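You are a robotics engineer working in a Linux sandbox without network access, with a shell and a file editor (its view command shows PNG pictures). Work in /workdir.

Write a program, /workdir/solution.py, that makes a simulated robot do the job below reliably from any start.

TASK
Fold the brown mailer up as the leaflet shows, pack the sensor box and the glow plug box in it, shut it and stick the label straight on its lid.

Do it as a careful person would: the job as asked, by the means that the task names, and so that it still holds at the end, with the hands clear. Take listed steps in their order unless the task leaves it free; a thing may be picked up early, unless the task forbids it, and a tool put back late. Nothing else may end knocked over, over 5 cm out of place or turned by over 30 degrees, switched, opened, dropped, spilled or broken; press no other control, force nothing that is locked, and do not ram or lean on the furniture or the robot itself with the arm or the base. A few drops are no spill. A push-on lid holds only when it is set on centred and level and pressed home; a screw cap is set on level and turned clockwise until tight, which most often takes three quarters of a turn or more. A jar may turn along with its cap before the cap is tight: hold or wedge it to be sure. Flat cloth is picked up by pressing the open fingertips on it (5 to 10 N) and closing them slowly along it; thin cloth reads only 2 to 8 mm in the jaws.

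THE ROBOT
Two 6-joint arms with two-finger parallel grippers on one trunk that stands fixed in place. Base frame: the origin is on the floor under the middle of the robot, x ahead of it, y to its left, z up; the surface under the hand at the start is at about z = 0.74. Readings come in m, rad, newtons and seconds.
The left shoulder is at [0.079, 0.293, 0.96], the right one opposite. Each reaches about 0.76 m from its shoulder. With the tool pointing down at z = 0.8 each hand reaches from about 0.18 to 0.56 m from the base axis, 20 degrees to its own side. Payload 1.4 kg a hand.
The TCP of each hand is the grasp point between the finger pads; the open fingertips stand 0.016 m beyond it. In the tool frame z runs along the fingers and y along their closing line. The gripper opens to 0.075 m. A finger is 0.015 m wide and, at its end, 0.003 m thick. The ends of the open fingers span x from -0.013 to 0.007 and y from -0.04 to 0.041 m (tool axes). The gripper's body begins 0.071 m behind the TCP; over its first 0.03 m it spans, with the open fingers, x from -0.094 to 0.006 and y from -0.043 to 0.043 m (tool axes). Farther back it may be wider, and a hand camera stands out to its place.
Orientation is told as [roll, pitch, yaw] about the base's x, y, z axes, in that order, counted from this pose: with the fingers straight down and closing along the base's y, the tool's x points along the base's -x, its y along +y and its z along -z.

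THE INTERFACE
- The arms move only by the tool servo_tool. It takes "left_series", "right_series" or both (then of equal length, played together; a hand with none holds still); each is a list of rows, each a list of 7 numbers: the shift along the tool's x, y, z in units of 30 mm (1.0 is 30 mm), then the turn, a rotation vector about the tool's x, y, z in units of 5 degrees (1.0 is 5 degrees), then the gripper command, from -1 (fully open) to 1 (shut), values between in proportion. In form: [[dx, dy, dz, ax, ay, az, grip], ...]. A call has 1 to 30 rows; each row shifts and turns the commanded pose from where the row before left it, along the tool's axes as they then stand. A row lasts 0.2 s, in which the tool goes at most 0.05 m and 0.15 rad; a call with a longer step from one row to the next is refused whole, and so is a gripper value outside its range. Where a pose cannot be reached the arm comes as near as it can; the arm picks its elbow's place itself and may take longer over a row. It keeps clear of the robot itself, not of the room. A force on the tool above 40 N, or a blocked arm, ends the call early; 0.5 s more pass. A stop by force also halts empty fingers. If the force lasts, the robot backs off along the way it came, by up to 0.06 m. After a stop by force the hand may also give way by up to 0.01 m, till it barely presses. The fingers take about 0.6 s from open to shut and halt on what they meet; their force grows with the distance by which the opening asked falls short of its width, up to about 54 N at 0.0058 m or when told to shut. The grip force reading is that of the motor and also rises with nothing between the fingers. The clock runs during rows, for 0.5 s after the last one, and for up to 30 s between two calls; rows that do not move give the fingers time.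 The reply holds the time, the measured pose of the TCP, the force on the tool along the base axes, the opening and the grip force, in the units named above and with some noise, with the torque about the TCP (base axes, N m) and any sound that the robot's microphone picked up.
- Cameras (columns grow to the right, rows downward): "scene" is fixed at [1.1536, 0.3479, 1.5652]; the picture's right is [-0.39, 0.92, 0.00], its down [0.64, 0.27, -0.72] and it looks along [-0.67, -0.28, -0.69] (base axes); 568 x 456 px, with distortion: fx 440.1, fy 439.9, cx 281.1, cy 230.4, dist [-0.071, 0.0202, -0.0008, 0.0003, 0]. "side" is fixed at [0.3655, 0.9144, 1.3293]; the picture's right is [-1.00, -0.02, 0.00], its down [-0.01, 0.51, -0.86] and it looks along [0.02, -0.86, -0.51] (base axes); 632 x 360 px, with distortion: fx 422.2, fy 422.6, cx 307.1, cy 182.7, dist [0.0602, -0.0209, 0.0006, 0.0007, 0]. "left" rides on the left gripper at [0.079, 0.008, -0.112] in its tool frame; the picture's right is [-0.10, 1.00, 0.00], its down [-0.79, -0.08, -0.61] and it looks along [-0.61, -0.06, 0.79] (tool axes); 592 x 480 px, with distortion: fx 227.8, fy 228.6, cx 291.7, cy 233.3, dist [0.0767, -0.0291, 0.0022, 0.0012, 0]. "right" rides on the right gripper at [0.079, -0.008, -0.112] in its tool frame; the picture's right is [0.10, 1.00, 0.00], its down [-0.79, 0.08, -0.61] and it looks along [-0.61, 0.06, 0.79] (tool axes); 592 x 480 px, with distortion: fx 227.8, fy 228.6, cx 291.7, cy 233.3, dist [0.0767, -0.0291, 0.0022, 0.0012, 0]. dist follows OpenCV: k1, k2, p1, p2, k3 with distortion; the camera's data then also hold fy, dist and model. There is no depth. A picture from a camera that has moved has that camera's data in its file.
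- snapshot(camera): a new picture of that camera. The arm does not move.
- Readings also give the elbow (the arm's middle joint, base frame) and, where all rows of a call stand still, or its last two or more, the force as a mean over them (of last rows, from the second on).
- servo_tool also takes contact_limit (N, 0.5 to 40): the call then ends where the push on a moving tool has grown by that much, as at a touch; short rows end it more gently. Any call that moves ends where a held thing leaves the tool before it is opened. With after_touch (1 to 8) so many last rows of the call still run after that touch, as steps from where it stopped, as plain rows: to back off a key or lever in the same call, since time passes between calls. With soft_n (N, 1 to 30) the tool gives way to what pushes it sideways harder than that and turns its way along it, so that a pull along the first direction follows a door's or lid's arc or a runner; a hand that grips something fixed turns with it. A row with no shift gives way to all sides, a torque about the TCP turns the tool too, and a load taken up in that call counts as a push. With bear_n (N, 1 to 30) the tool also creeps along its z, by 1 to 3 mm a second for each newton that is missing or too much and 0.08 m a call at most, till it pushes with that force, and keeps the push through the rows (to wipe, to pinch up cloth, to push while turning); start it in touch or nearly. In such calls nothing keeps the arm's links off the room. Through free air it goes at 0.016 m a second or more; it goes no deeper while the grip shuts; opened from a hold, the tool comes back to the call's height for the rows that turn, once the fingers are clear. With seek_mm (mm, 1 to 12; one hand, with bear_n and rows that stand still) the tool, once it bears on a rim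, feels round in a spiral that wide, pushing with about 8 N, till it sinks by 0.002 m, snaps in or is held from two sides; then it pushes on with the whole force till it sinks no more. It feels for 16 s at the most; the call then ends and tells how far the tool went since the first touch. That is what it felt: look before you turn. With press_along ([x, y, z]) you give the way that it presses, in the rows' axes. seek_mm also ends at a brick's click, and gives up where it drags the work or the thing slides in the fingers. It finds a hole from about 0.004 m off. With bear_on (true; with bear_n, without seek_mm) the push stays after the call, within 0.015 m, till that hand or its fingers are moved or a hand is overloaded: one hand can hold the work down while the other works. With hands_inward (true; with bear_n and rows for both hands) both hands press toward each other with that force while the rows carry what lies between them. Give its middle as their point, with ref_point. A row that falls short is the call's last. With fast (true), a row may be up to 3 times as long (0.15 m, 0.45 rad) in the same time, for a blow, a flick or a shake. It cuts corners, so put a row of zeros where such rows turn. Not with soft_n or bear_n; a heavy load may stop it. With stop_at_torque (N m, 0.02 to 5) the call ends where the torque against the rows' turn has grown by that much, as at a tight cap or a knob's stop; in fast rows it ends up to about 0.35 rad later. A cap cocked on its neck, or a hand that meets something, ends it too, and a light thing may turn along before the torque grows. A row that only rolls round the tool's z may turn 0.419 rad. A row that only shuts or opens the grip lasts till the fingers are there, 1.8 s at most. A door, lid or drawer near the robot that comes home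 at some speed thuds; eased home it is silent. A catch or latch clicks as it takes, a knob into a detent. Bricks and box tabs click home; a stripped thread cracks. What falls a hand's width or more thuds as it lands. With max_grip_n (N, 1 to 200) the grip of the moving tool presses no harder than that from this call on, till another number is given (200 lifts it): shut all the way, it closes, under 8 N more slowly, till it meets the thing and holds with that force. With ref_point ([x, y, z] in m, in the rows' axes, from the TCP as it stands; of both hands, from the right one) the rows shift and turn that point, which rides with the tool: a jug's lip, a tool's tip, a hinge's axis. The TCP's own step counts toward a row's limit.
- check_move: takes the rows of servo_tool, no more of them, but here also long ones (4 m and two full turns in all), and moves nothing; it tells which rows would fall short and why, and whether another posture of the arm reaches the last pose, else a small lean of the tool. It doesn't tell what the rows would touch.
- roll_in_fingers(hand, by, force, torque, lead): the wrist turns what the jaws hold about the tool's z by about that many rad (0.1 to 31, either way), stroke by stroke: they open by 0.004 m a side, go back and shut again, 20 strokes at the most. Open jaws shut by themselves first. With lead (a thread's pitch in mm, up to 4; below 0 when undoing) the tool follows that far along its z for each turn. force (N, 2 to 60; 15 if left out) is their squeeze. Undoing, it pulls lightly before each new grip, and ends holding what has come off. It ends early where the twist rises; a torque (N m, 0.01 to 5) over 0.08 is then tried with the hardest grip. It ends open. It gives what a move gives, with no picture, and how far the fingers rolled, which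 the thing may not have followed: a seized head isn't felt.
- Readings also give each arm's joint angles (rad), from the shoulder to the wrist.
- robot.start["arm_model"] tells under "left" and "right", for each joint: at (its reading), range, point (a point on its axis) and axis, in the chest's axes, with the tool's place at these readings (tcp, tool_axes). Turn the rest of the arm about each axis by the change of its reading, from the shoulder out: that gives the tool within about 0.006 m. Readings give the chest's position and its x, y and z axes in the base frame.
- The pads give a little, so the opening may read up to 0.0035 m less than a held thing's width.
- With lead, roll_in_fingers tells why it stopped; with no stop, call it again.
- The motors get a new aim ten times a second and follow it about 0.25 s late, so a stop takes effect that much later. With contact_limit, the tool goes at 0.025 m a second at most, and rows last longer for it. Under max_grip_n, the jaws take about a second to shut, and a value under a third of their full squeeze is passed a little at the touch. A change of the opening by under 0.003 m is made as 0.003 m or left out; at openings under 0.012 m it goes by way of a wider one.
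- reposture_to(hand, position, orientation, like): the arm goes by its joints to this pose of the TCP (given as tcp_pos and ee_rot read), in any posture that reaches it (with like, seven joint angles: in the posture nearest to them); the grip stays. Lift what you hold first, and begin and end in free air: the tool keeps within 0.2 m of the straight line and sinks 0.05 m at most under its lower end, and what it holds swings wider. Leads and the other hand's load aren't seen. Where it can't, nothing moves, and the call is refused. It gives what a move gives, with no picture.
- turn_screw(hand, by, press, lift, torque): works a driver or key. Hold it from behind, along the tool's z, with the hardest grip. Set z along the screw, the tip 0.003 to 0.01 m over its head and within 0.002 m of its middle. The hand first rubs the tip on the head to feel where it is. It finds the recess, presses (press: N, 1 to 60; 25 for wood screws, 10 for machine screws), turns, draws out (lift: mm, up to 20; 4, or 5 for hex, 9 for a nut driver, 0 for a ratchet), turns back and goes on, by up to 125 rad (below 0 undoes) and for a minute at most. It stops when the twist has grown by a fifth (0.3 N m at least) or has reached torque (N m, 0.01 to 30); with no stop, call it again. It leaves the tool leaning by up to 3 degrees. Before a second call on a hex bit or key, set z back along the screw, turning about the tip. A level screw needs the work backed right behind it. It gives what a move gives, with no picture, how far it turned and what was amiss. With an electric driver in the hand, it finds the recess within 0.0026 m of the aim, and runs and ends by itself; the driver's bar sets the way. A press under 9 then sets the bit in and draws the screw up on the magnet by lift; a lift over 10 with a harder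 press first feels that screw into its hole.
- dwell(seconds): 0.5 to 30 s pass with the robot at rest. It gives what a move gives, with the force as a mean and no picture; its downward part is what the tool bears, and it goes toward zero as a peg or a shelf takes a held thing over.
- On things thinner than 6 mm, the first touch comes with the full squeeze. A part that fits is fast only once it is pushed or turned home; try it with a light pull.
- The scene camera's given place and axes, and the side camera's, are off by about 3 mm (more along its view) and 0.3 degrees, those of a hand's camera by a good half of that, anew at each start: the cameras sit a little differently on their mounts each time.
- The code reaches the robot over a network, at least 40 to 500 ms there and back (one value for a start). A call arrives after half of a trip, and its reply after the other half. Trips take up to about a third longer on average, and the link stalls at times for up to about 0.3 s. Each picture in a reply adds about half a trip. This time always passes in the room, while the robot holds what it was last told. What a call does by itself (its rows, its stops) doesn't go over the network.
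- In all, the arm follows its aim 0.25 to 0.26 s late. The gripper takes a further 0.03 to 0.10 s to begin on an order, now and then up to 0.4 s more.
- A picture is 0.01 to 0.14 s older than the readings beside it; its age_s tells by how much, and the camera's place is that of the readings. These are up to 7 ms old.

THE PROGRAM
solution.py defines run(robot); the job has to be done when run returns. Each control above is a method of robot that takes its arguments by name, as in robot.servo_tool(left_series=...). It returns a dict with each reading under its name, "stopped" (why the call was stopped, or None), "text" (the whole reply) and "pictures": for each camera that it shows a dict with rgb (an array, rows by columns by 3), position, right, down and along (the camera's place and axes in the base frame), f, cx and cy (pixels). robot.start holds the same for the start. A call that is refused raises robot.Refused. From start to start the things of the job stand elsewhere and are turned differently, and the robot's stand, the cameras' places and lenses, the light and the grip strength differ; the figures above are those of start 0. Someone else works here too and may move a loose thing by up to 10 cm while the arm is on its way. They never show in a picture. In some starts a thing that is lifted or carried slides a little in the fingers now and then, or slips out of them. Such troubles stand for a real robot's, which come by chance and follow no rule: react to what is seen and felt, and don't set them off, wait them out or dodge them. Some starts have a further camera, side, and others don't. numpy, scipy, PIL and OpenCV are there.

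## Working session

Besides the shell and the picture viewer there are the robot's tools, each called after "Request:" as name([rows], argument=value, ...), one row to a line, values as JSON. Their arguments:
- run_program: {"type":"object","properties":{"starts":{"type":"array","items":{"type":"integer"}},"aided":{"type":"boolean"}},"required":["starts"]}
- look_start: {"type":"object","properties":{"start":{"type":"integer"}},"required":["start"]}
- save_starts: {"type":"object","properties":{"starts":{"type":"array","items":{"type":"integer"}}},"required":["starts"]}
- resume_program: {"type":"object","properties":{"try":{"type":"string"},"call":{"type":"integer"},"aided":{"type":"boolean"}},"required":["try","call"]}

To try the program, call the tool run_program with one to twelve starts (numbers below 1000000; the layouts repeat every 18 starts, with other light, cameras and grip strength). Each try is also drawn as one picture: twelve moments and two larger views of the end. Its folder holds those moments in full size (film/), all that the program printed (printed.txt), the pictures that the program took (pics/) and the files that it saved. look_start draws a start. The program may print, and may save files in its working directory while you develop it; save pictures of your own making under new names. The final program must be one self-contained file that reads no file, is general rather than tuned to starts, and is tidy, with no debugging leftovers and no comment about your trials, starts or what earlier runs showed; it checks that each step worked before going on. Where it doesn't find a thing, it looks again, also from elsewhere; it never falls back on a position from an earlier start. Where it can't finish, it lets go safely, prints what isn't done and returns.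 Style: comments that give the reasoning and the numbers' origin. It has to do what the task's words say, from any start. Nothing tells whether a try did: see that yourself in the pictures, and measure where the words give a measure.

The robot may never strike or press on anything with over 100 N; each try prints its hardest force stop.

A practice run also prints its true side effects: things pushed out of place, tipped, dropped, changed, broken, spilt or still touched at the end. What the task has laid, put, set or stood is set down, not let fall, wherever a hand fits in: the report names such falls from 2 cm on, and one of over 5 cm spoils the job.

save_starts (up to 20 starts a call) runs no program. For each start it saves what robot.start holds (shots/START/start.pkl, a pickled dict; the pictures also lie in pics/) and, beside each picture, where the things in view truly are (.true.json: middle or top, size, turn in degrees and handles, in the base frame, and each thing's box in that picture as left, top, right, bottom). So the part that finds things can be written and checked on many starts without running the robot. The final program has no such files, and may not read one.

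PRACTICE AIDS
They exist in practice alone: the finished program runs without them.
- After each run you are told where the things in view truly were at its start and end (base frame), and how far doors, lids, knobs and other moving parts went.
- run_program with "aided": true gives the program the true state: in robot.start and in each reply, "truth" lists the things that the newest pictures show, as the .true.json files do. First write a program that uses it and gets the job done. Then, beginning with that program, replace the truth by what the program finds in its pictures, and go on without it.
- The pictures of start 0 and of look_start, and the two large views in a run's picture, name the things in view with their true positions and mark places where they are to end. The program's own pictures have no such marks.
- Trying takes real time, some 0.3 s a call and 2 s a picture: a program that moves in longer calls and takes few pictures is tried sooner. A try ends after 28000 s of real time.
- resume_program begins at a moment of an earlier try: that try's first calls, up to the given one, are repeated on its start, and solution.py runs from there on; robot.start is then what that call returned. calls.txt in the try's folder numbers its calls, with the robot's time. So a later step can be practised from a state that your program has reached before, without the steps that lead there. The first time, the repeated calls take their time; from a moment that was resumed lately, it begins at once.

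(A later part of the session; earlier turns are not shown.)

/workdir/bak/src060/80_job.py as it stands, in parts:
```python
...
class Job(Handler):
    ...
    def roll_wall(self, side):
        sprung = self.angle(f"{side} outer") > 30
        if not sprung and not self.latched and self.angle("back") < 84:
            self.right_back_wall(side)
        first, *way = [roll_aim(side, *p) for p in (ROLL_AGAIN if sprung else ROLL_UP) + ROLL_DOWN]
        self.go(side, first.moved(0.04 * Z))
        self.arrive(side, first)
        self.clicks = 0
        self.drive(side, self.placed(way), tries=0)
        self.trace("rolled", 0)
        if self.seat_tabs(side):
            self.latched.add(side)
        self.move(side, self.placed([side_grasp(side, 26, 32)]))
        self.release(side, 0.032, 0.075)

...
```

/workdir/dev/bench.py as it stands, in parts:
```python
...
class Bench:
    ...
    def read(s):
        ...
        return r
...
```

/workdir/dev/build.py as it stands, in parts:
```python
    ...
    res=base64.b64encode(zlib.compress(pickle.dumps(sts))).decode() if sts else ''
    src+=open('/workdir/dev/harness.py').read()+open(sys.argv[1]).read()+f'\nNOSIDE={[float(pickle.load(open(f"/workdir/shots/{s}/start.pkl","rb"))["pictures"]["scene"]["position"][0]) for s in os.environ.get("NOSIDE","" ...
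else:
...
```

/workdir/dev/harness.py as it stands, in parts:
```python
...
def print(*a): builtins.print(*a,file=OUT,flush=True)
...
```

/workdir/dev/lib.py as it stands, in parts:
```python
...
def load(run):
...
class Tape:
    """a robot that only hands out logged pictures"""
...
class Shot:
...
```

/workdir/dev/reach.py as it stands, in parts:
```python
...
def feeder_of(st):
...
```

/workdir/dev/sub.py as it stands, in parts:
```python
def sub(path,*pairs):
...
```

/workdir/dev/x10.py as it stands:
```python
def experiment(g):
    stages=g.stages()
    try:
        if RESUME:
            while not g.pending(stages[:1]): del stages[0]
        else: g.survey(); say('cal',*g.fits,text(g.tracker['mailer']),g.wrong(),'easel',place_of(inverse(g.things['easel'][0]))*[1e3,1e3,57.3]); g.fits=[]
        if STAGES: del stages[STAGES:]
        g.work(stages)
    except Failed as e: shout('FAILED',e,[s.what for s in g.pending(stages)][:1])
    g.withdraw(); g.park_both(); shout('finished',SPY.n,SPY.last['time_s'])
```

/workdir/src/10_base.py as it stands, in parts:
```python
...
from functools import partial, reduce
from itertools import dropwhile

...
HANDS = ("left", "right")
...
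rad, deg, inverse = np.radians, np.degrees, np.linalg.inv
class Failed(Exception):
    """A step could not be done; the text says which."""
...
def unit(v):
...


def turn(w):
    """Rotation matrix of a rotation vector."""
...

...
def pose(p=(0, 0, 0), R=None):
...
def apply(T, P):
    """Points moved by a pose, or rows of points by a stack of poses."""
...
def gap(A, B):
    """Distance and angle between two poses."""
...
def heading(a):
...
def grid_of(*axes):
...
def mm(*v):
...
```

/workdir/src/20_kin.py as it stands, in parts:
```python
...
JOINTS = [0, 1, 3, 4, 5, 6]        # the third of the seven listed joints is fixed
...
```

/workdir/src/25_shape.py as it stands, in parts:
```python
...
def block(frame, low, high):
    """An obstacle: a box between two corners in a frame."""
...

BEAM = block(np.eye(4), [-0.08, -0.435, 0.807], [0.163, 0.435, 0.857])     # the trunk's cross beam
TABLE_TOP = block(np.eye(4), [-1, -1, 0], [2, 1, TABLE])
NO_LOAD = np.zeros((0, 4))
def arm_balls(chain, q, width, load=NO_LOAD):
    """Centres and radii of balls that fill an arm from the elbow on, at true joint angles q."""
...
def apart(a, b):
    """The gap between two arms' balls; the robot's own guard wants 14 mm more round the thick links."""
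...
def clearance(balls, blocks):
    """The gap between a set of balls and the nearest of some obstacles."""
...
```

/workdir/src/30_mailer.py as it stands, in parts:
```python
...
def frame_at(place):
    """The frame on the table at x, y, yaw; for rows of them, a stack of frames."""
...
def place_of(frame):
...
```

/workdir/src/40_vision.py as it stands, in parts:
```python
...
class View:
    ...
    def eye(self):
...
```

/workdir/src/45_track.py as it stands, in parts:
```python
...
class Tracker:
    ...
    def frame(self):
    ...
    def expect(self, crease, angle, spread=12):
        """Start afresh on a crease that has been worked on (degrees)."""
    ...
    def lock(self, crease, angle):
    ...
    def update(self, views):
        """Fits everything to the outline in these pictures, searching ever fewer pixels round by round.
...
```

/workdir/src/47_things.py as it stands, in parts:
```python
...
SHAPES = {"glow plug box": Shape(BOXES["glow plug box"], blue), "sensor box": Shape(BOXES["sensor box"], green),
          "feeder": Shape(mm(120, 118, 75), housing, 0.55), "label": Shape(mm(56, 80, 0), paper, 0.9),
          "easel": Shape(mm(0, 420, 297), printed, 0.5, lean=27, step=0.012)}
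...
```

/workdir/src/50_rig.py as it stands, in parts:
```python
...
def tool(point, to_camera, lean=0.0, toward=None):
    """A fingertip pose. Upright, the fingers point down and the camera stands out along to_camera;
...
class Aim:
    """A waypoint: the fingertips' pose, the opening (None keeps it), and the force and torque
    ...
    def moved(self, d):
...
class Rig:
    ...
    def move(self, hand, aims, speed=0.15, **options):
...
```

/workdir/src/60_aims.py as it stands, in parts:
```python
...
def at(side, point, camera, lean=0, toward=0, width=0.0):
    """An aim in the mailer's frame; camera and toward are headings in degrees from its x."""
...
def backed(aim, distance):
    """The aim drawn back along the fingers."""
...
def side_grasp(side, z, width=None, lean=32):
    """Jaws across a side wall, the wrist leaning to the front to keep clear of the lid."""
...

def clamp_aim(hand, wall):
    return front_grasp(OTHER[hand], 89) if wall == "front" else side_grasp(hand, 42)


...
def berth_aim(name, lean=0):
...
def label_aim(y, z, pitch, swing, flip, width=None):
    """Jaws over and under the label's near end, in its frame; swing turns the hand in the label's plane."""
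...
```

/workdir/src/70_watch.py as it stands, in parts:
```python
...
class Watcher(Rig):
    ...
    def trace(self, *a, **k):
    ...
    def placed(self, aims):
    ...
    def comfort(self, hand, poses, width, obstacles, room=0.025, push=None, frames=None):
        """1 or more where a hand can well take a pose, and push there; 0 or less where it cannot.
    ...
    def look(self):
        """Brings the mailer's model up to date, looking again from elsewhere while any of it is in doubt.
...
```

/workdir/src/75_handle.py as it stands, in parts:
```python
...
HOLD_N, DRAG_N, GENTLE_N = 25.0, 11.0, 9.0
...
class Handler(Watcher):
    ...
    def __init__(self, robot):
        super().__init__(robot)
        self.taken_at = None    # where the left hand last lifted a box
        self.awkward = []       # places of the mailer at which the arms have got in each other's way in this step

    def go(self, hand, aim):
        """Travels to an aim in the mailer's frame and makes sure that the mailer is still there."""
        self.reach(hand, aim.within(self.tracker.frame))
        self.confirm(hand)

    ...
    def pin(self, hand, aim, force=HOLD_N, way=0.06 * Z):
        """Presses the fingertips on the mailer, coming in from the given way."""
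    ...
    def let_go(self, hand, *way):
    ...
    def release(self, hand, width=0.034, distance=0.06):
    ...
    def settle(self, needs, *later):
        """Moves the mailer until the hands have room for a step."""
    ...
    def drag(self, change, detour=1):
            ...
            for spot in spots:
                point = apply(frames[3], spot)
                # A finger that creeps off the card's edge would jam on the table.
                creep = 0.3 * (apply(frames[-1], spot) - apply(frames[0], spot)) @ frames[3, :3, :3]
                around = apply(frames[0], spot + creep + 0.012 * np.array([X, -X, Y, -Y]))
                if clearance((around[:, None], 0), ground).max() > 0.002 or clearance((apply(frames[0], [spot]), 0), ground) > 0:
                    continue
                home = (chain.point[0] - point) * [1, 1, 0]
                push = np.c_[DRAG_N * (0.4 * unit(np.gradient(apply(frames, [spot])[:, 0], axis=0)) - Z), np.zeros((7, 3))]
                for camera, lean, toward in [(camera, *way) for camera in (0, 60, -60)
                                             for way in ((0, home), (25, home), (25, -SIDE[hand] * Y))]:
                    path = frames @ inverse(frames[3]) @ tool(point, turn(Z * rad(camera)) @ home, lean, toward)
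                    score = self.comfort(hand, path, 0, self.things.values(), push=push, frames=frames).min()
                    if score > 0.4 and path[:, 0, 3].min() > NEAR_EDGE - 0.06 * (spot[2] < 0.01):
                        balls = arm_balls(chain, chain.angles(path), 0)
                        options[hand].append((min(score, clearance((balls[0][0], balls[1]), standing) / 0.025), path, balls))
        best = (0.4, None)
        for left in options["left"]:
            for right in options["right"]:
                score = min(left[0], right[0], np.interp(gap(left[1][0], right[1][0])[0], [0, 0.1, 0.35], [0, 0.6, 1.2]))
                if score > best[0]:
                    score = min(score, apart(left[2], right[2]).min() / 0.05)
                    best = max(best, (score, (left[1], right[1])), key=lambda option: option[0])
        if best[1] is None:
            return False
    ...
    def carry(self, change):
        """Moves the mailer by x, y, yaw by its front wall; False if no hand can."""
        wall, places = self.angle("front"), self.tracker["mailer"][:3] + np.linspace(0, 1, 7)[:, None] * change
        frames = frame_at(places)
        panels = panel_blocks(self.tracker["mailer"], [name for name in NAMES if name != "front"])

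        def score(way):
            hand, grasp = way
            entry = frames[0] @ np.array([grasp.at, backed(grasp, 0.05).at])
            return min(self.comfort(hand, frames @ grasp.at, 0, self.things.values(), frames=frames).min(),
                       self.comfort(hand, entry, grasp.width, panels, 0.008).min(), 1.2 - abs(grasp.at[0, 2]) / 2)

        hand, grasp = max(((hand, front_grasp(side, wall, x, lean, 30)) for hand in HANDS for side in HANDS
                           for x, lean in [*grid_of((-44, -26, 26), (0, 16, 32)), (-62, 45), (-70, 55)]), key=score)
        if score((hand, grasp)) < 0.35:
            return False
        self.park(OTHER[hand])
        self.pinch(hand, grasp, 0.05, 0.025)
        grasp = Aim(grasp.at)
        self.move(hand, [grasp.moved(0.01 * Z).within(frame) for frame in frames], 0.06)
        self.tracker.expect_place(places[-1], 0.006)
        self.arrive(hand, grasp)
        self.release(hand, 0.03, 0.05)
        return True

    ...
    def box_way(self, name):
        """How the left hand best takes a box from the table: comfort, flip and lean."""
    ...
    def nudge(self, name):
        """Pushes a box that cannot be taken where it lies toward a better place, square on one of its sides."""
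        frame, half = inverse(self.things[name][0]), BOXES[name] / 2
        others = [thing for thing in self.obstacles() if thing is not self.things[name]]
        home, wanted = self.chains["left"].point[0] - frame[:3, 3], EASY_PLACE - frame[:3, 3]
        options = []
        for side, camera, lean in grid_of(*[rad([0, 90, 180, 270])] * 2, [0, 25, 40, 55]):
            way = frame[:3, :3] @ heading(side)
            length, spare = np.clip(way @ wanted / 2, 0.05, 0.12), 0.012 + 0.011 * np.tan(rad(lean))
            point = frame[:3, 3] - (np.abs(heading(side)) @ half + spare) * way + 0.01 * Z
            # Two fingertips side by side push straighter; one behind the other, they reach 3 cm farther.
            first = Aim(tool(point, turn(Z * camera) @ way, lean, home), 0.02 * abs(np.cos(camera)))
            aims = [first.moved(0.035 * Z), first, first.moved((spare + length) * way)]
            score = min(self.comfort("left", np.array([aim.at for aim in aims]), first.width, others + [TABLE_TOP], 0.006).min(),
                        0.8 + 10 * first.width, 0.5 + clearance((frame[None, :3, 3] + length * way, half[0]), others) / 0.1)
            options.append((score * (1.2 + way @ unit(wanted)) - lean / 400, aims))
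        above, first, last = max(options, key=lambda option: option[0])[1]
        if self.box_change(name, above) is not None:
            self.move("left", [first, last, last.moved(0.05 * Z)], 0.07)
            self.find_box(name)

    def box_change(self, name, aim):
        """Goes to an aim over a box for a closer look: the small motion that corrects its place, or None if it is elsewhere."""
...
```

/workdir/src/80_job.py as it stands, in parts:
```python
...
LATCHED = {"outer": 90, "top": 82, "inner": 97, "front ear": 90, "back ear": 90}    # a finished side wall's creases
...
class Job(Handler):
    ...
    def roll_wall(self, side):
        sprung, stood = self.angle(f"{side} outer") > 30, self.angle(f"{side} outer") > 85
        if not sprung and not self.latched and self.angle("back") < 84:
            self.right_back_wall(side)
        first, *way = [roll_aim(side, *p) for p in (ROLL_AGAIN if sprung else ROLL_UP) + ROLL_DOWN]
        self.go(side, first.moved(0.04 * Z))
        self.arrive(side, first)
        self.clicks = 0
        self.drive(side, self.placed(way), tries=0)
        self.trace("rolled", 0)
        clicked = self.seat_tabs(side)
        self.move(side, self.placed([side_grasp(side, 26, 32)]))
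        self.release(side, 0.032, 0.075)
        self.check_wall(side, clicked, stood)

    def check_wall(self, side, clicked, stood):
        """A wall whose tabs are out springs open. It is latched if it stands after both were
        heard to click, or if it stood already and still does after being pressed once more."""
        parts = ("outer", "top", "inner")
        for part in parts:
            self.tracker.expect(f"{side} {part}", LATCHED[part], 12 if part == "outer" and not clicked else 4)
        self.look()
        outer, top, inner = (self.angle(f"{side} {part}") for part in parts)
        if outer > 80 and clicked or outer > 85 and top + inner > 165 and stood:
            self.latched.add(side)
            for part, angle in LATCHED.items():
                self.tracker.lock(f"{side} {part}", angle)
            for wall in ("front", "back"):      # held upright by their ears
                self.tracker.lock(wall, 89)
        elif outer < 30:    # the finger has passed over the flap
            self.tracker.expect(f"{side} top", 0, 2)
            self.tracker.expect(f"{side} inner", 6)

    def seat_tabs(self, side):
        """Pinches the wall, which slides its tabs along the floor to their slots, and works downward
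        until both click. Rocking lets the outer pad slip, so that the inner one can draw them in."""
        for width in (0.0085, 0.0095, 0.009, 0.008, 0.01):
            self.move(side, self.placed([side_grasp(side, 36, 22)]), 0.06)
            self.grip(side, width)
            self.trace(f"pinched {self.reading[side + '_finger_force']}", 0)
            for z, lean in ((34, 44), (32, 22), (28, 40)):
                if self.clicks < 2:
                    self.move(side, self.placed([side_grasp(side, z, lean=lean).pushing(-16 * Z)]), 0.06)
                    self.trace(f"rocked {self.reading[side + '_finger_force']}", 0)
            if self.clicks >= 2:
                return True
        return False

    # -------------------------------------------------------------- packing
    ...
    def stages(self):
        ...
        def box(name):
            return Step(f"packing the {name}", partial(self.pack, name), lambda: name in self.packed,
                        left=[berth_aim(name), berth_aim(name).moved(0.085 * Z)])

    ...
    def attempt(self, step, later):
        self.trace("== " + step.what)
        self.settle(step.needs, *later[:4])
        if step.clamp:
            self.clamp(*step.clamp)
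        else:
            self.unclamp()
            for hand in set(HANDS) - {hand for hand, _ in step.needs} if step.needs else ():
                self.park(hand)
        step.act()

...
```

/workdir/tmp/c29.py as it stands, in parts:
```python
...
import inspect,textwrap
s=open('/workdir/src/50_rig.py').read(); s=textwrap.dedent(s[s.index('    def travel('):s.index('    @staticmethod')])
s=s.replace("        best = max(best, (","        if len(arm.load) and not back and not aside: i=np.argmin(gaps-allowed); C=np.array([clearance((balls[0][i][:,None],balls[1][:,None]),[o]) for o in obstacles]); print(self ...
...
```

```bash
cd /workdir && cat dev/sub.py | cut -c1-200 && cat > tmp/e.py <<'EOF'
import sys; sys.path.insert(0,'/workdir/dev')
from sub import sub
import re
sub('src/25_shape.py','''BEAM = block(np.eye(4), [-0.08, -0.435, 0.807], [0.163, 0.435, 0.857])     # the trunk's cross beam
''','''BEAM = block(np.eye(4), [-0.08, -0.435, 0.807], [0.163, 0.435, 0.857])     # the cross beam that the arms stand on
TRUNK = [BEAM] + [block(pose(y * Y), [-0.05, -0.045, 0.857], [0.122, 0.045, 1.05]) for y in (0.3, -0.3)]   # with the shoulders
''')
for f in ('src/50_rig.py','src/70_watch.py'):
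    s=open(f).read(); open(f,'w').write(s.replace('[BEAM]','TRUNK'))
sub('src/60_aims.py','''def clamp_aim(''','''def top_aim(side, y):
    """Shut fingertips on a side wall's top, over its inner layer."""
    return at(side, (88.5, y, 70), -90, 20, -90)


def clamp_aim(''')
sub('src/80_job.py','''        sprung, stood = self.angle(f"{side} outer") > 30, self.angle(f"{side} outer") > 85
''','''        sprung = self.angle(f"{side} outer") > 30
''','''        clicked = self.seat_tabs(side)...    def seat_tabs''','''        self.seat_tabs(side)
        self.move(side, self.placed([side_grasp(side, 26, 32)]))
        self.release(side, 0.032, 0.075)
        stands = self.wall_stands(side)
        # Tabs that have only caught in their slots let go again later, so they are pressed home from above.
        for y in (15, -15, 0):
            if stands and self.clicks < 2:
                self.pin(side, top_aim(side, y), 22, 0.03 * Z)
                self.trace("topped", 0)
                self.let_go(side, 0.03 * Z)
                stands = self.wall_stands(side)
        if stands and self.clicks >= 2:
            self.latched.add(side)
            for part, angle in LATCHED.items():
                self.tracker.lock(f"{side} {part}", angle)
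            for wall in ("front", "back"):      # held upright by their ears
                self.tracker.lock(wall, 89)

    def wall_stands(self, side):
        """Looks at a side wall that has just been let go: with its tabs out, it springs open."""
        for part in ("outer", "top", "inner"):
            self.tracker.expect(f"{side} {part}", LATCHED[part], 12 if part == "outer" and self.clicks < 2 else 4)
        self.look()
        if self.angle(f"{side} outer") < 30:    # the finger has passed over the flap
            self.tracker.expect(f"{side} top", 0, 2)
            self.tracker.expect(f"{side} inner", 6)
        return self.angle(f"{side} outer") > 80

    def seat_tabs''','''(0.0085, 0.0095, 0.009, 0.008, 0.01)''','''(0.0085, 0.0095, 0.009, 0.008)''','''            if self.clicks >= 2:
                return True
        return False
''','''            if self.clicks >= 2:
                break
''')
EOF
python3 tmp/e.py && sed -n '/def roll_wall/,/packing$/p' src/80_job.py | tail -32; cat dev/build.py | cut -c1-200
```

```text
def sub(path,*pairs):
    s=open('/workdir/'+path).read()
    for a,b in zip(pairs[::2],pairs[1::2]):
        if '...' in a and a not in s:
            p,q=a.split('...'); assert s.count(p)==1,(s.count(p),p); i=s.index(p); j=s.index(q,i+len(p)); s=s[:i]+b+s[j:]   # up to, not including, q
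        else: assert s.count(a)==1,(s.count(a),a); s=s.replace(a,b)
    open('/workdir/'+path,'w').write(s)
        if stands and self.clicks >= 2:
            self.latched.add(side)
            for part, angle in LATCHED.items():
                self.tracker.lock(f"{side} {part}", angle)
            for wall in ("front", "back"):      # held upright by their ears
                self.tracker.lock(wall, 89)

    def wall_stands(self, side):
        """Looks at a side wall that has just been let go: with its tabs out, it springs open."""
        for part in ("outer", "top", "inner"):
            self.tracker.expect(f"{side} {part}", LATCHED[part], 12 if part == "outer" and self.clicks < 2 else 4)
        self.look()
        if self.angle(f"{side} outer") < 30:    # the finger has passed over the flap
            self.tracker.expect(f"{side} top", 0, 2)
            self.tracker.expect(f"{side} inner", 6)
        return self.angle(f"{side} outer") > 80

    def seat_tabs    def seat_tabs(self, side):
        """Pinches the wall, which slides its tabs along the floor to their slots, and works downward
        until both click. Rocking lets the outer pad slip, so that the inner one can draw them in."""
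        for width in (0.0085, 0.0095, 0.009, 0.008):
            self.move(side, self.placed([side_grasp(side, 36, 22)]), 0.06)
            self.grip(side, width)
            self.trace(f"pinched {self.reading[side + '_finger_force']}", 0)
            for z, lean in ((34, 44), (32, 22), (28, 40)):
                if self.clicks < 2:
                    self.move(side, self.placed([side_grasp(side, z, lean=lean).pushing(-16 * Z)]), 0.06)
                    self.trace(f"rocked {self.reading[side + '_finger_force']}", 0)
            if self.clicks >= 2:
                break

    # -------------------------------------------------------------- packing
import sys,glob,pickle,base64,zlib,re,os
# build.py exp.py [run call]...   |  build.py final
src=''.join(open(f).read() for f in sorted(glob.glob('/workdir/src/*.py')))
def state(run,ck):
    D=pickle.load(open(f'/workdir/runs/{run}/log.pkl','rb'))
    if ck in D['ckpt']: return D['ckpt'][ck]
    G={}; exec(src,G); np=G['np']; n=int(ck); st=max((s for s in D['ckpt'].values() if s['n']<=n),key=lambda s:s['n'])
    for e in D['log']:
        if not st['n']<e['n']<=n: continue
        if e['name']=='snapshot': st['cov']=e['cov']; st['truth'].update({t['name']:t for t in e['truth'] or []})
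        elif 'time_s' in e['r']: st['reading']=e['r']
        st['x']=e['x']
        for h,a in st['arms'].items():
            if h+'_series' in e['kw']: a['width']=(1-e['kw'][h+'_series'][-1][6])/2*0.075
            arm=G['Arm'](G['Chain'](D['model'][h],np.array(D['chest'])),e['qd'][h]); arm.push=e['push'][h]
            a.update(q=e['qd'][h],lead=e['lead'][h],push=e['push'][h],aim=arm.chain.tip(arm.wound(arm.knot)+e['lead'][h]))
    st['n']=n; return st
if sys.argv[1]!='final':
    open('/workdir/solution.py','w').write('def run(robot): print("BUILD FAILED")\n')
    sts=[state(*p) for p in zip(sys.argv[2::2],sys.argv[3::2])]; print('resume',[s['n'] for s in sts])
    res=base64.b64encode(zlib.compress(pickle.dumps(sts))).decode() if sts else ''
    src+=open('/workdir/dev/harness.py').read()+open(sys.argv[1]).read()+f'\nNOSIDE={[float(pickle.load(open(f"/workdir/shots/{s}/start.pkl","rb"))["pictures"]["scene"]["position"][0]) for s in os.env
else:
    src=re.sub(r' *self\.trace\(.*\n','',src).replace('    def trace(self, *a, **k):\n        pass\n\n','')
compile(src,'solution.py','exec')
open('/workdir/solution.py','w').write(src)
```

```bash
cd /workdir && cat > tmp/e.py <<'EOF'
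import sys; sys.path.insert(0,'/workdir/dev')
from sub import sub
sub('src/80_job.py','    def seat_tabs    def seat_tabs','    def seat_tabs')
EOF
python3 tmp/e.py && STAGES=1 python3 dev/build.py dev/x10.py 070_start119 398 && wc -l solution.py
```

```text
resume [398]
2733 solution.py
```

Request:
resume_program(try="070_start119", call=398, aided=true)

```text
start 119: the program ran to its end; ended at 722 s after 68 calls; force stops 0; side effects: none; picture: runs/071_start119/film.png
truly, at the start (base frame, m): brown mailer middle [0.445, 0.05, 0.741], turned 165.0 degrees; sensor box middle [0.4, 0.471, 0.75], turned 146.0 degrees; brown mailer inside top [0.444, 0.046, 0.743], turned 165.0 degrees; glow plug box middle [0.451, 0.336, 0.749], turned -86.0 degrees; label middle [0.321, -0.332, 0.815], turned -101.0 degrees; brown mailer right back ear middle [0.313, -0.005, 0.741], turned to 0.0 degrees (shut 90.0, open 0.0); brown mailer right lid wing middle [0.298, -0.091, 0.741], turned to 0.0 degrees (shut 90.0, open 0.0); brown mailer right front ear middle [0.357, 0.162, 0.741], turned to -0.0 degrees (shut 90.0, open 0.0); brown mailer right wall top middle [0.287, 0.091, 0.741], turned to 0.0 degrees (shut 90.0, open 0.0); brown mailer right outer wall middle [0.322, 0.082, 0.741], turned to -0.0 degrees (shut 90.0, open 0.0); brown mailer right inner wall middle [0.252, 0.101, 0.741], turned to 0.0 degrees (shut 90.0, open 0.0); brown mailer lid middle [0.401, -0.118, 0.741], turned to -0.0 degrees (shut 90.0, open 0.0); brown mailer back wall middle [0.423, -0.035, 0.741], turned to -0.0 degrees (shut 90.0, open 0.0); brown mailer front wall middle [0.467, 0.134, 0.741], turned to 0.0 degrees (shut 90.0, open 0.0); brown mailer tuck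 flap middle [0.38, -0.198, 0.741], turned to -0.0 degrees (shut 90.0, open 0.0); brown mailer left lid wing middle [0.504, -0.145, 0.741], turned to 0.0 degrees (shut 90.0, open 0.0)
truly, at the end (base frame, m): brown mailer middle [0.486, 0.05, 0.741], turned -69.0 degrees; sensor box middle [0.4, 0.471, 0.75], turned 146.0 degrees; brown mailer inside top [0.49, 0.052, 0.743], turned -69.0 degrees; glow plug box middle [0.317, 0.521, 0.749], turned 90.0 degrees; label middle [0.321, -0.332, 0.815], turned -101.0 degrees; label feeder middle [0.363, -0.341, 0.777], turned -101.0 degrees; brown mailer left lid wing middle [0.504, 0.172, 0.861], turned to 0.1 degrees (shut 90.0, open 0.0); brown mailer left wall top middle [0.453, 0.135, 0.809], turned to 81.0 degrees (shut 90.0, open 0.0); brown mailer left front ear middle [0.425, 0.123, 0.774], turned to 89.5 degrees (shut 90.0, open 0.0); brown mailer left outer wall middle [0.452, 0.138, 0.775], turned to 89.6 degrees (shut 90.0, open 0.0); brown mailer left inner wall middle [0.455, 0.131, 0.777], turned to 98.3 degrees (shut 90.0, open 0.0); brown mailer left back ear middle [0.483, 0.146, 0.775], turned to 89.5 degrees (shut 90.0, open 0.0); brown mailer tuck flap middle [0.54, 0.071, 0.942], turned to 14.4 degrees (shut 90.0, open 0.0); brown mailer right front ear middle [0.47, -0.077, 0.773], turned to -13.2 degrees (shut 90.0, open 0.0); brown mailer lid middle [0.542, 0.072, 0.861], turned to -1.6 degrees (shut 90.0, open 0.0); brown mailer front wall middle [0.435, 0.031, 0.775], turned to 88.5 degrees (shut 90.0, open 0.0)
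truly, parts that move: brown mailer right back ear turns from 90 (shut) to 0 (open) degrees: 0 at the start, -9.2 to 0.1 on the way, -7.6 at the end; brown mailer right lid wing turns from 90 (shut) to 0 (open) degrees: 0 at the start, -6.6 to 0.1 on the way, -1.2 at the end; brown mailer right front ear turns from 90 (shut) to 0 (open) degrees: -0 at the start, -27.9 to -0 on the way, -13.2 at the end; brown mailer right wall top turns from 90 (shut) to 0 (open) degrees: 0 at the start, -0.3 to 0.2 on the way, -0 at the end; brown mailer right outer wall turns from 90 (shut) to 0 (open) degrees: -0 at the start, -0.1 to 0.4 on the way, 0.1 at the end; brown mailer right inner wall turns from 90 (shut) to 0 (open) degrees: 0 at the start, 0 to 40.8 on the way, 15.1 at the end; brown mailer lid turns from 90 (shut) to 0 (open) degrees: -0 at the start, -16.9 to 31.4 on the way, -1.6 at the end; brown mailer back wall turns from 90 (shut) to 0 (open) degrees: -0 at the start, -0 to 143.2 on the way, 87.8 at the end
finished 466 721.8
```

```bash
cd /workdir && grep -v rocked runs/071_start119/full.txt | cut -c1-160
```

```text
  == rolling the left wall
[415 t=654] rolled  l off[0. -0.8 0.2] F[0.1 0.3 -0.5] w25.3/2.6 | (488,50,-70) front=88 back=82 tuck=17 LFE=90 LBE=90 LO=90 LT=72 LI=107 RFE=-13 RBE=-8 RI=15
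[417 t=656] pinched 33.8  w8.6/2.6 | 
[422 t=665] pinched 1.3  w9.6/2.6 | 
[427 t=673] pinched 5.6  w9.3/2.6 | 
[432 t=682] pinched 9.0  w9.1/2.6 | 
[443 t=691] look 0.87 (486,49,291) LFE=85 LBE=85 LT=89 LI=97  !LT=89(76) !LI=97(104)
   [449] !!  heard: click, click
[449 t=700] topped  l off[0. 1.1 4.9] F[ 0.  0. -22.] w0.0/2.6 | (486,51,-69) LFE=90 LBE=90 LT=76 LI=104
[454 t=702] look 0.93 (487,49,291) lid=-5 tuck=13 LFE=85 LBE=85 LT=82 LI=97 
[458 t=702] look 0.92 back=87 lid=-9 LFE=90 LBE=90 RW=-4 
finished 466 721.8
== ckpt end call 466 t=722
```

```bash
cd /workdir && cat > tmp/e.py <<'EOF'
import sys; sys.path.insert(0,'/workdir/dev')
from sub import sub
sub('src/80_job.py','(0.0085, 0.0095, 0.009, 0.008)','(0.0085, 0.0095, 0.009)',
'''        self.settle(step.needs, *later[:4])
''','''        if step.needs:
            self.settle(step.needs, *later[:4])
''',
'''left=[berth_aim(name), berth_aim(name).moved(0.085 * Z)])''','''left=[berth_aim(name).moved(step) for step in (mm(-160, 0, 112), mm(0, 0, 85), 0)])''')
sub('src/75_handle.py','''                push = np.c_[DRAG_N * (0.4 * unit(np.gradient(apply(frames, [spot])[:, 0], axis=0)) - Z), np.zeros((7, 3))]
''','''                sliding = unit(np.gradient(apply(frames, [spot])[:, 0], axis=0)) * (np.bartlett(7) > 0)[:, None]
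                push = np.c_[DRAG_N * (0.4 * sliding - Z), np.zeros((7, 3))]
''',
'''                        options[hand].append((min(score, clearance((balls[0][0], balls[1]), standing) / 0.025), path, balls))
        best = (0.4, None)...        if best[1] is None''','''                        score = min(score, clearance((balls[0][0], balls[1]), standing) / 0.025)
                        options[hand].append((score, self.whim(), path, balls))
        best = (0, None)
        for pair in product(*options.values()):
            scores, whims, paths, balls = zip(*pair)
            score = min(*scores, np.interp(gap(paths[0][0], paths[1][0])[0], [0, 0.1, 0.35], [0, 0.6, 1.2]))
            if (score - 0.4) * min(whims) > best[0]:
                score = min(score, apart(*balls).min() / 0.05)
                best = max(best, ((score - 0.4) * min(whims), paths), key=lambda option: option[0])
''',
'''    def go(self, hand, aim):''','''    def whim(self):
        """A weight for a way of doing something: by chance once the arms have been blocked, so that the next try differs."""
        return self.dice.uniform(0.1, 1) if self.awkward else 1

    def go(self, hand, aim):''',
'''in each other's way in this step
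''','''in each other's way in this step
        self.dice = np.random.default_rng(0)
''',
'''(-62, 45), (-70, 55)]), key=score)''','''(-62, 45), (-70, 55)]),
                          key=lambda way: (score(way) - 0.35) * self.whim())''',
'''        options = []
        for side, camera, lean in grid_of(*[rad...        if self.box_change(name, above)''','''        best = (0, None)
        for side, camera, lean, length in grid_of(*[rad([0, 90, 180, 270])] * 2, [0, 25, 40, 52, 64], [0.03, 0.06, 0.11]):
            way, spare = frame[:3, :3] @ heading(side), 0.012 + 0.011 * np.tan(rad(lean))
            if way @ unit(wanted) < 0.4 or length > max(0.06, way @ wanted / 2):
                continue
            point = frame[:3, 3] - (np.abs(heading(side)) @ half + spare) * way + 0.01 * Z
            # Two fingertips side by side push straighter; one behind the other, they reach 3 cm farther.
            # A hand that lies flat to reach far has to right itself on the way in.
            first, last = (Aim(tool(point + d * way, turn(Z * camera) @ way, max(min(lean, 40), lean - 130 * d), home), 0.02 * abs(np.cos(camera)))
                           for d in (0, spare + length))
            aims = [first.moved(0.035 * Z), first, last]
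            score = min(self.comfort("left", np.array([aim.at for aim in aims]), first.width, others + [TABLE_TOP], 0.006).min(),
                        0.8 + 10 * first.width, 0.5 + clearance((frame[None, :3, 3] + length * way, half[0]), others) / 0.1)
            best = max(best, (score * (way @ unit(wanted) + 8 * length - lean / 400) * self.whim(), aims), key=lambda option: option[0])
        if best[1] is None:
            raise Failed(f"the {name} lies out of reach")
        above, first, last = best[1]
''')
sub('src/10_base.py','import dropwhile','import dropwhile, product')
EOF
python3 tmp/e.py && cat > tmp/c43.py <<'EOF'
import sys; sys.path.insert(0,'/workdir/dev')
from lib import *
D=load('070_start114'); g=Job(Tape(D)); ck=D['ckpt']['36']; g.__dict__.update(ck['extra']); g.tracker.x=ck['x']; name='sensor box'; g.tracker.x[:3]=[.42,.0,-1.5]
del g.things['glow plug box']
class Got(Exception): pass
def bc(n,a): return np.eye(4)
def mv(h,aims,s): raise Got(aims)
g.box_change=bc; g.move=mv
for y in (0.65,0.55,0.45,0.3,0.2):
    o=[]
    for x in (0.2,0.25,0.3,0.55,0.6,0.65,0.7,0.74,0.78):
        s=''
        for yaw in (0,45,90,135):
            g.things[name]=SHAPES[name].block(frame_at([x,y,rad(yaw)]))
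            if g.box_way(name)[0]>0.1: s+=' T'; continue
            try: g.nudge(name)
            except Got as e: a=e.args[0]; s+='%2d'%(gap(a[0].at,a[1].at)[0]*100-2)
            except Failed: s+=' -'
        o.append(s)
    print(y,'|'.join(o))
EOF
OMP_NUM_THREADS=1 python3 tmp/c43.py
```

```text
0.65  T T T T| T T T T| T T T T|11111111|11121111| - -1212| - - - -| - - - -| - - - -
0.55  T T T T| T T T T| T T T T| T T 5 6| 6 T 6 6|12121111| 6 - 612| - - - -| - - - -
0.45  T T 5 5| T T T T| T T T T| T T T T| T T 6 6|11 611 6|12 712 7| - - - -| - - - -
0.3  - - - -| T T T T| T T T T| T T T T| T T 6 T| T111111|12111111| -121212| - - - -
0.2  T - 5 -| T T T T| T T T T| T T T T| T T 5 T| T111111|12121112| 612 6 -| - - - -
```

```bash
cd /workdir && cat tmp/all.sh tmp/big.sh | cut -c1-250; time sh tmp/all.sh 2>&1 | sed -E 's/ z[0-9]+//g' | cut -c1-330
```

```text
cd /workdir; (python3 dev/flow.py 0 1 2 3 4 5 6 7 8 > tmp/o1.txt 2>&1 & python3 dev/flow.py 9 10 11 12 13 14 15 16 17 > tmp/o2.txt 2>&1; wait); cat tmp/o1.txt tmp/o2.txt | cut -c1-500
cd /workdir; export OMP_NUM_THREADS=1
(python3 dev/flow.py $(seq ${1}000 ${1}017) $3 > tmp/o1.txt 2>&1 & python3 dev/flow.py $(seq ${2}100 ${2}117) $4 > tmp/o2.txt 2>&1; wait); cat tmp/o1.txt tmp/o2.txt | sed -E 's/ z[0-9]+//g; s/ taken -?1 [0-9]+//g; s/ r1.30//g' | grep -E "FAIL|\{|NOPE
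0 489 calls 848s cpu 37  taken -1 30 |lffe 387 0 -30 r1.30 |lffe 387 0 -30 r1.30 |llife 475 -20 -75 r1.30 |frbe 450 0 -105 r1.30 |pgpb 375 20 -55 r1.30 taken -1 10 |bt 400 120 -85 r0.98 |sl 387 60 -105 r1.30 (0, 1)
1 487 calls 833s cpu 33  taken -1 10 draw[409. 421. |ltfe 387 20 -30 r1.30 |llife 500 20 -70 r1.30 |frfe 500 120 -110 r1.30 |pgpb 437 120 -40 r1.30 |pgpb 437 120 -40 r1.30 taken -1 10 |bt 400 120 -85 r0.98 |sl 387 60 -105 r1.30 (30, 1)
2 489 calls 845s cpu 37  taken 1 10 |lffe 387 0 -30 r1.30 |llife 475 -20 -75 r1.30 |frbe 462 60 -105 r1.30 |pgpb 400 60 -50 r1.30 taken -1 10 |bt 400 120 -85 r0.98 |sl 387 60 -105 r1.30 |llsol 412 40 -65 r1.30 (30, -1)
3 503 calls 882s cpu 46  |lffe 400 40 -30 r1.30 |rfw 400 100 -40 |llife 487 60 -70 r1.30 |frfe 500 120 -110 r1.30 |rrw 412 200 -105 r0.77 |pgpb 400 140 -40 r1.30 |pgpb 400 140 -40 r1.30 taken 1 30 |bt 362 140 -80 r0.94 |sl 375 60 -105 r1.30 |llsol 375 40 -75 r1.30 (-30, 1)
4 490 calls 839s cpu 34  |lffe 400 40 -30 r1.30 |lrife 500 20 -70 r1.30 |frbe 425 140 -100 r1.16 |pgpb 400 100 -45 r1.30 |bt 400 120 -85 r0.98 |sl 387 60 -105 r1.30 |llsol 412 40 -65 r1.30 (30, -1)
5 479 calls 843s cpu 37  |lffe 387 0 -30 r1.30 |llife 475 -20 -75 r1.30 |frbe 462 80 -105 r1.29 |pgpb 412 80 -45 r1.30 |bt 400 120 -85 r0.98 |sl 387 60 -105 r1.30 |llsol 412 40 -65 r1.30 (-30, 1)
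6 548 calls 966s cpu 50  draw[609. 397. draw[536. 388. |lffe 400 20 -30 r1.30 |lffe 400 20 -30 r1.30 |rfw 400 80 -35 r1.30 |lrife 475 80 -70 r1.30 |frfe 500 120 -110 r1.30 |rrw 450 140 -110 r1.26 |pgpb 437 120 -40 r1.30 |pgpb 437 120 -40 r1.30 taken -1 10 |bt 387 180 -90 r1.21 |frw 375 140 -75 r1.15 |sl 375 60 -105 r1.30 |llsol 
7 530 calls 948s cpu 49  |lffe 387 120 -30 r1.30 |lffe 387 120 -30 r1.30 |rbw 350 40 -20 r0.72 |rfw 362 120 -25 r1.30 |lrife 350 140 -45 r1.30 |llife 475 100 -70 r1.14 |frfe 500 200 -110 r1.30 |rrw 437 160 -110 r0.84 |pgpb 437 120 -40 r1.30 |pgpb 437 120 -40 r1.30 taken -1 10 |bt 350 180 -95 r0.87 |flw 350 -40 -90 r1.16 (0, 1)
8 506 calls 891s cpu 46  |lffe 375 -20 -25 r1.08 |lffe 375 -20 -25 r1.08 |llife 475 -20 -75 r1.30 |llife 475 -20 -75 r1.30 |frbe 462 60 -105 r1.30 |pgpb 400 60 -50 r1.30 taken -1 10 |bt 400 120 -85 r0.98 |sl 387 60 -105 r1.30 |llsol 412 40 -55 r1.30 (0, -1)
9 494 calls 856s cpu 44  |lffe 387 20 -30 r1.30 |lffe 387 20 -30 r1.30 |lffe 387 20 -30 r1.30 |llife 487 60 -70 r1.30 |frfe 500 100 -110 r1.30 |pgpb 437 120 -40 r1.30 |pgpb 437 120 -40 r1.30 |bt 400 120 -85 r0.98 |sl 387 60 -105 r1.30 (0, 1)
10 497 calls 880s cpu 42  |lffe 387 0 -30 r1.30 |lffe 387 0 -30 r1.30 |llife 475 -20 -75 r1.30 |frbe 450 0 -105 r1.30 |pgpb 375 20 -55 r1.30 taken -1 10 |bt 400 120 -85 r0.98 |sl 387 60 -105 r1.30 |llsol 412 40 -55 r1.30 (0, -1)
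laying the label straight on the lid: the right hand finds no free way
laying the label straight on the lid: the right hand finds no free way
laying the label straight on the lid: the right hand finds no free way
laying the label straight on the lid: the right hand finds no free way
laying the label straight on the lid: the right hand finds no free way
11 524 calls 946s cpu 80  |lffe 400 20 -30 r1.30 GAP-1 |lffe 400 20 -30 r1.30 GAP7 |lffe 387 20 -30 r1.30 |lffe 387 20 -30 r1.30 |rfw 400 60 -35 r1.30 |llife 500 20 -70 r1.30 |frbe 425 160 -100 r1.12 |pgpb 400 140 -40 r1.30 taken -1 10 |bt 400 120 -85 r0.98 |sl 387 60 -105 r1.30 |llsol 387 20 -80 r1.30 TROUBLE[laying the label s
12 501 calls 871s cpu 44  taken -1 30 |lffe 387 0 -30 r1.30 |lffe 387 0 -30 r1.30 |lffe 387 0 -30 r1.30 |lrife 475 80 -70 r1.30 |frbe 425 120 -100 r1.19 |pgpb 400 100 -45 r1.30 taken -1 10 |bt 400 120 -85 r0.98 |sl 387 60 -105 r1.30 |llsol 412 40 -55 r1.30 (0, -1)
13 501 calls 868s cpu 49  taken -1 30 |lffe 387 0 -30 r1.30 |lffe 387 0 -30 r1.30 |llife 475 -20 -75 r1.30 |frfe 500 80 -110 r1.30 |pgpb 412 80 -45 r1.30 |pgpb 412 80 -45 r1.30 taken -1 10 |bt 400 120 -85 r0.98 |sl 387 60 -105 r1.30 |llsol 412 40 -55 r1.30 no no |llsol 412 40 -55 r1.30 (0, -1)
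14 549 calls 957s cpu 43  |lffe 387 40 -35 r1.18 |lffe 387 40 -35 r1.18 |rfw 400 120 -40 |lrife 450 120 -80 r1.03 |flbe 450 80 -70 r1.30 |frfe 500 160 -110 r1.30 |rrw 412 200 -105 r0.62 |rrw 412 200 -105 r0.62 |pgpb 400 140 -40 r1.30 taken -1 10 |bt 350 200 -85 r1.19 |frw 375 160 -75 r0.97 |sl 375 60 -105 r1.30 (0, 1)
15 514 calls 902s cpu 47  taken 1 20 |lffe 387 20 -35 r1.18 |lffe 387 20 -35 r1.18 |llife 500 20 -70 r1.30 |frfe 512 120 -115 r1.30 |rrw 475 120 -115 r1.23 |pgpb 437 120 -40 r1.30 |pgpb 437 120 -40 r1.30 taken -1 10 |bt 400 120 -85 r0.98 |sl 387 60 -105 r1.30 |llsol 412 40 -65 r1.30 (30, -1)
16 491 calls 846s cpu 33  taken -1 20 |ltfe 387 0 -30 r1.30 |llife 475 -20 -75 r1.30 |frbe 462 80 -105 r1.29 |pgpb 400 60 -50 r1.30 taken -1 10 |bt 400 120 -85 r0.98 |sl 387 60 -105 r1.30 |llsol 387 40 -75 r1.30 (-30, 1)
17 495 calls 865s cpu 35  |lffe 387 0 -30 r1.30 |llife 475 -20 -75 r1.30 |frbe 462 80 -105 r1.29 |pgpb 400 60 -50 r1.30 taken -1 10 |bt 400 120 -85 r0.98 |sl 387 60 -105 r1.30 |llsol 412 40 -65 r1.30 no no |llsol 412 40 -65 r1.30 (30, -1)
real	6m58.090s
user	12m34.441s
sys	0m22.547s
```

```bash
cd /workdir && cat > tmp/e.py <<'EOF'
import sys; sys.path.insert(0,'/workdir/dev')
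from sub import sub
sub('src/80_job.py','''left=[berth_aim(name).moved(step) for step in (mm(-160, 0, 112), mm(0, 0, 85), 0)])''','''left=[berth_aim(name), berth_aim(name).moved(0.085 * Z)])''')
EOF
python3 tmp/e.py; cat > tmp/c44.py <<'EOF'
import sys; sys.path.insert(0,'/workdir/dev')
from lib import *
for run in sorted(glob.glob('/workdir/runs/0[67]*_start*')):
    run=os.path.basename(run)
    if int(run[:3])<65: continue
    try: D=load(run)
    except Exception: continue
    o=[]
    for h in HANDS:
        ch=D['chains'][h]; E=[e for e in D['log'] if h+'_joint angles' in e['r']]; q=np.array([e['r'][h+'_joint angles'] for e in E])[:,JOINTS]
        b=arm_balls(ch,q,0.03); c=clearance((b[0][:,:,None],b[1][:,None]),TRUNK[1:]); i,k=np.unravel_index(np.argmin(c),c.shape)
        if c.min()<0.03: o.append('%s %.0f ball %d call %d %s'%(h,c.min()*1e3,k-c.shape[1],E[i]['n'],(b[0][i,k]*1e3).round()))
    if o: print(run,*o)
EOF
OMP_NUM_THREADS=1 python3 tmp/c44.py; grep "^11 " tmp/o2.txt | sed 's/.*llsol 387 20 -80//' | cut -c1-400
```

```text
065_start104 left 19 ball -7 call 14 [ 143.  265. 1099.]
066_start116 right 29 ball -7 call 27 [ 158. -267. 1101.]
069_start101 right -4 ball -14 call 1028 [ 137. -286.  928.]
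069_start107 right 18 ball -7 call 28 [ 140. -251. 1098.]
069_start116 right 17 ball -7 call 27 [ 142. -267. 1097.]
070_start106 right 28 ball -14 call 816 [ 169. -308.  934.]
070_start107 right 17 ball -7 call 28 [ 140. -251. 1097.]
070_start111 left -32 ball -14 call 889 [ 109.  303. 1013.]
070_start116 right 28 ball -7 call 28 [ 157. -267. 1101.]
070_start122 left 8 ball -14 call 703 [143. 362. 999.]
 r1.30 TROUBLE[laying the label straight on the lid attempt>lay_label>take_label>reach>travel |llsol 362 -40 -85 r1.30 no no no no |llsol 362 -40 -85 r1.30 no no |llsol 362 -40 -85 r1.30 no no TROUBLE[laying the label straight on the lid attempt>lay_label>take_label>reach>travel |llsol 387 -60 -60 r1.30 no no |llsol 387 -60 -60 r1.30 TROUBLE[laying the label straight on the lid attempt>lay_label>t
```

```bash
cd /workdir && cat > tmp/e.py <<'EOF'
import sys; sys.path.insert(0,'/workdir/dev')
from sub import sub
sub('src/25_shape.py','TRUNK = [BEAM] + ...TABLE_TOP','''TRUNK = [BEAM] + [block(pose(y * Y), [-0.05, -0.042, low], [ahead, 0.042, high])     # with each arm's foot and shoulder
                  for y in (0.3, -0.3) for ahead, low, high in ((0.1, 0.857, 0.95), (0.118, 0.95, 1.05))]
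''')
EOF
python3 tmp/e.py; cat > tmp/c45.py <<'EOF'
import sys; sys.path.insert(0,'/workdir/dev')
from reach import *
for st in list(range(18))+[101,119]:
    r=Shot(st); g=Job(r); g.things['feeder']=feeder_of(st); feeder=inverse(g.things['feeder'][0]); o=[]
    for flip in (1,-1):
        for swing in (-45,-30,-15,0,15,30,45):
            taking = feeder @ np.array([backed(label_aim(-28, 4, 35, swing,flip), 0.035).at, label_aim(-16, 80, 35, swing,flip).at])
            o.append('%4.1f'%max(-1,g.comfort("right", taking, 0.03, []).min()))
        o.append('|')
    print('%3d'%st,'%4.0f %4.0f %4.0f'%tuple(place_of(feeder)*[1e3,1e3,57.3]),*o)
EOF
OMP_NUM_THREADS=1 python3 tmp/c45.py
```

```text
  0  501 -430 -101  1.3  1.8  1.3  1.0  1.0  0.4 -0.8 |  0.6  1.1  1.0  1.2  1.7  1.7  1.1 |
  1  477 -326  -94  1.1  1.7  1.0  0.6  0.5  0.7 -0.3 | -0.4  0.7  0.5  0.6  1.0  1.7  1.1 |
  2  332 -433 -103  1.0 -0.0 -1.0 -1.0 -1.0 -1.0 -1.0 | -0.9 -1.0 -1.0 -0.6  0.3  0.8  1.2 |
  3  380 -268  -92  1.1  1.4  0.6 -1.0 -1.0 -1.0 -0.6 | -1.0 -1.0 -1.0 -1.0 -1.0  0.5  1.1 |
  4  366 -357  -97  1.1  0.7 -0.9 -1.0 -1.0 -0.7 -1.0 | -1.0 -1.0 -1.0 -1.0  0.1  1.2  1.1 |
  5  396 -409 -106  1.1  1.0  0.3 -0.8 -1.0 -0.1 -1.0 | -1.0 -0.2 -1.0 -1.0  0.5  1.3  1.1 |
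  6  419 -304  -55 -0.2 -0.5 -0.6 -1.0 -1.0 -1.0 -1.0 | -0.6 -0.3  0.7  1.6  1.6  1.3 -0.3 |
  7  455 -189 -115 -1.0  0.7  1.6  1.9  1.4  0.7  0.3 | -1.0 -1.0 -1.0 -1.0 -0.2  0.2  0.0 |
  8  240 -450  -70 -1.0 -1.0 -1.0 -1.0 -1.0 -0.9 -0.7 | -1.0 -0.7  0.5  1.1  0.8  0.0 -0.6 |
  9  516 -295 -128 -1.0  0.7  1.6  2.0  1.8  1.1  0.8 | -1.0 -1.0 -1.0 -0.7 -0.0  0.4  0.6 |
 10  313 -495  -87 -1.0 -1.0 -1.0 -1.0 -1.0 -1.0 -1.0 | -1.0 -0.5  0.7  1.4  1.6  0.9 -0.4 |
 11  321 -332 -101  1.1  0.4 -0.5 -1.0 -1.0 -1.0 -1.0 | -1.0 -1.0 -1.0 -1.0 -1.0  0.0  0.4 |
 12  518 -312  -56  0.7  0.6  0.2 -0.5 -1.0 -1.0 -1.0 |  0.8  1.1  1.7  2.1  1.6  1.1 -1.0 |
 13  505 -372  -68  0.9  0.8  0.4 -0.2 -1.0 -1.0 -1.0 |  0.7  0.9  1.4  2.2  1.7  1.4 -1.0 |
 14  427 -219 -110 -0.1  1.4  1.6  1.5  0.7 -0.2 -0.1 | -1.0 -1.0 -1.0 -0.6 -0.2 -0.1  0.3 |
 15  415 -325  -85  1.2  0.6 -0.2 -0.9 -0.7 -0.7 -1.0 |  0.2 -0.7 -1.0 -0.3  0.9  1.4  1.1 |
 16  317 -408 -119  1.1  1.0 -0.1 -1.0 -1.0 -1.0 -1.0 | -1.0 -1.0 -1.0 -1.0 -1.0 -0.2 -0.1 |
 17  315 -410  -89 -0.4 -1.0 -1.0 -1.0 -1.0 -1.0 -1.0 | -1.0 -1.0 -1.0 -0.2  0.0  1.0  0.7 |
101  320 -333 -101  1.1  0.4 -0.5 -1.0 -1.0 -1.0 -1.0 | -1.0 -1.0 -1.0 -1.0 -1.0  0.0  0.4 |
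119  321 -332 -101  1.1  0.4 -0.5 -1.0 -1.0 -1.0 -1.0 | -1.0 -1.0 -1.0 -1.0 -1.0  0.0  0.4 |
```

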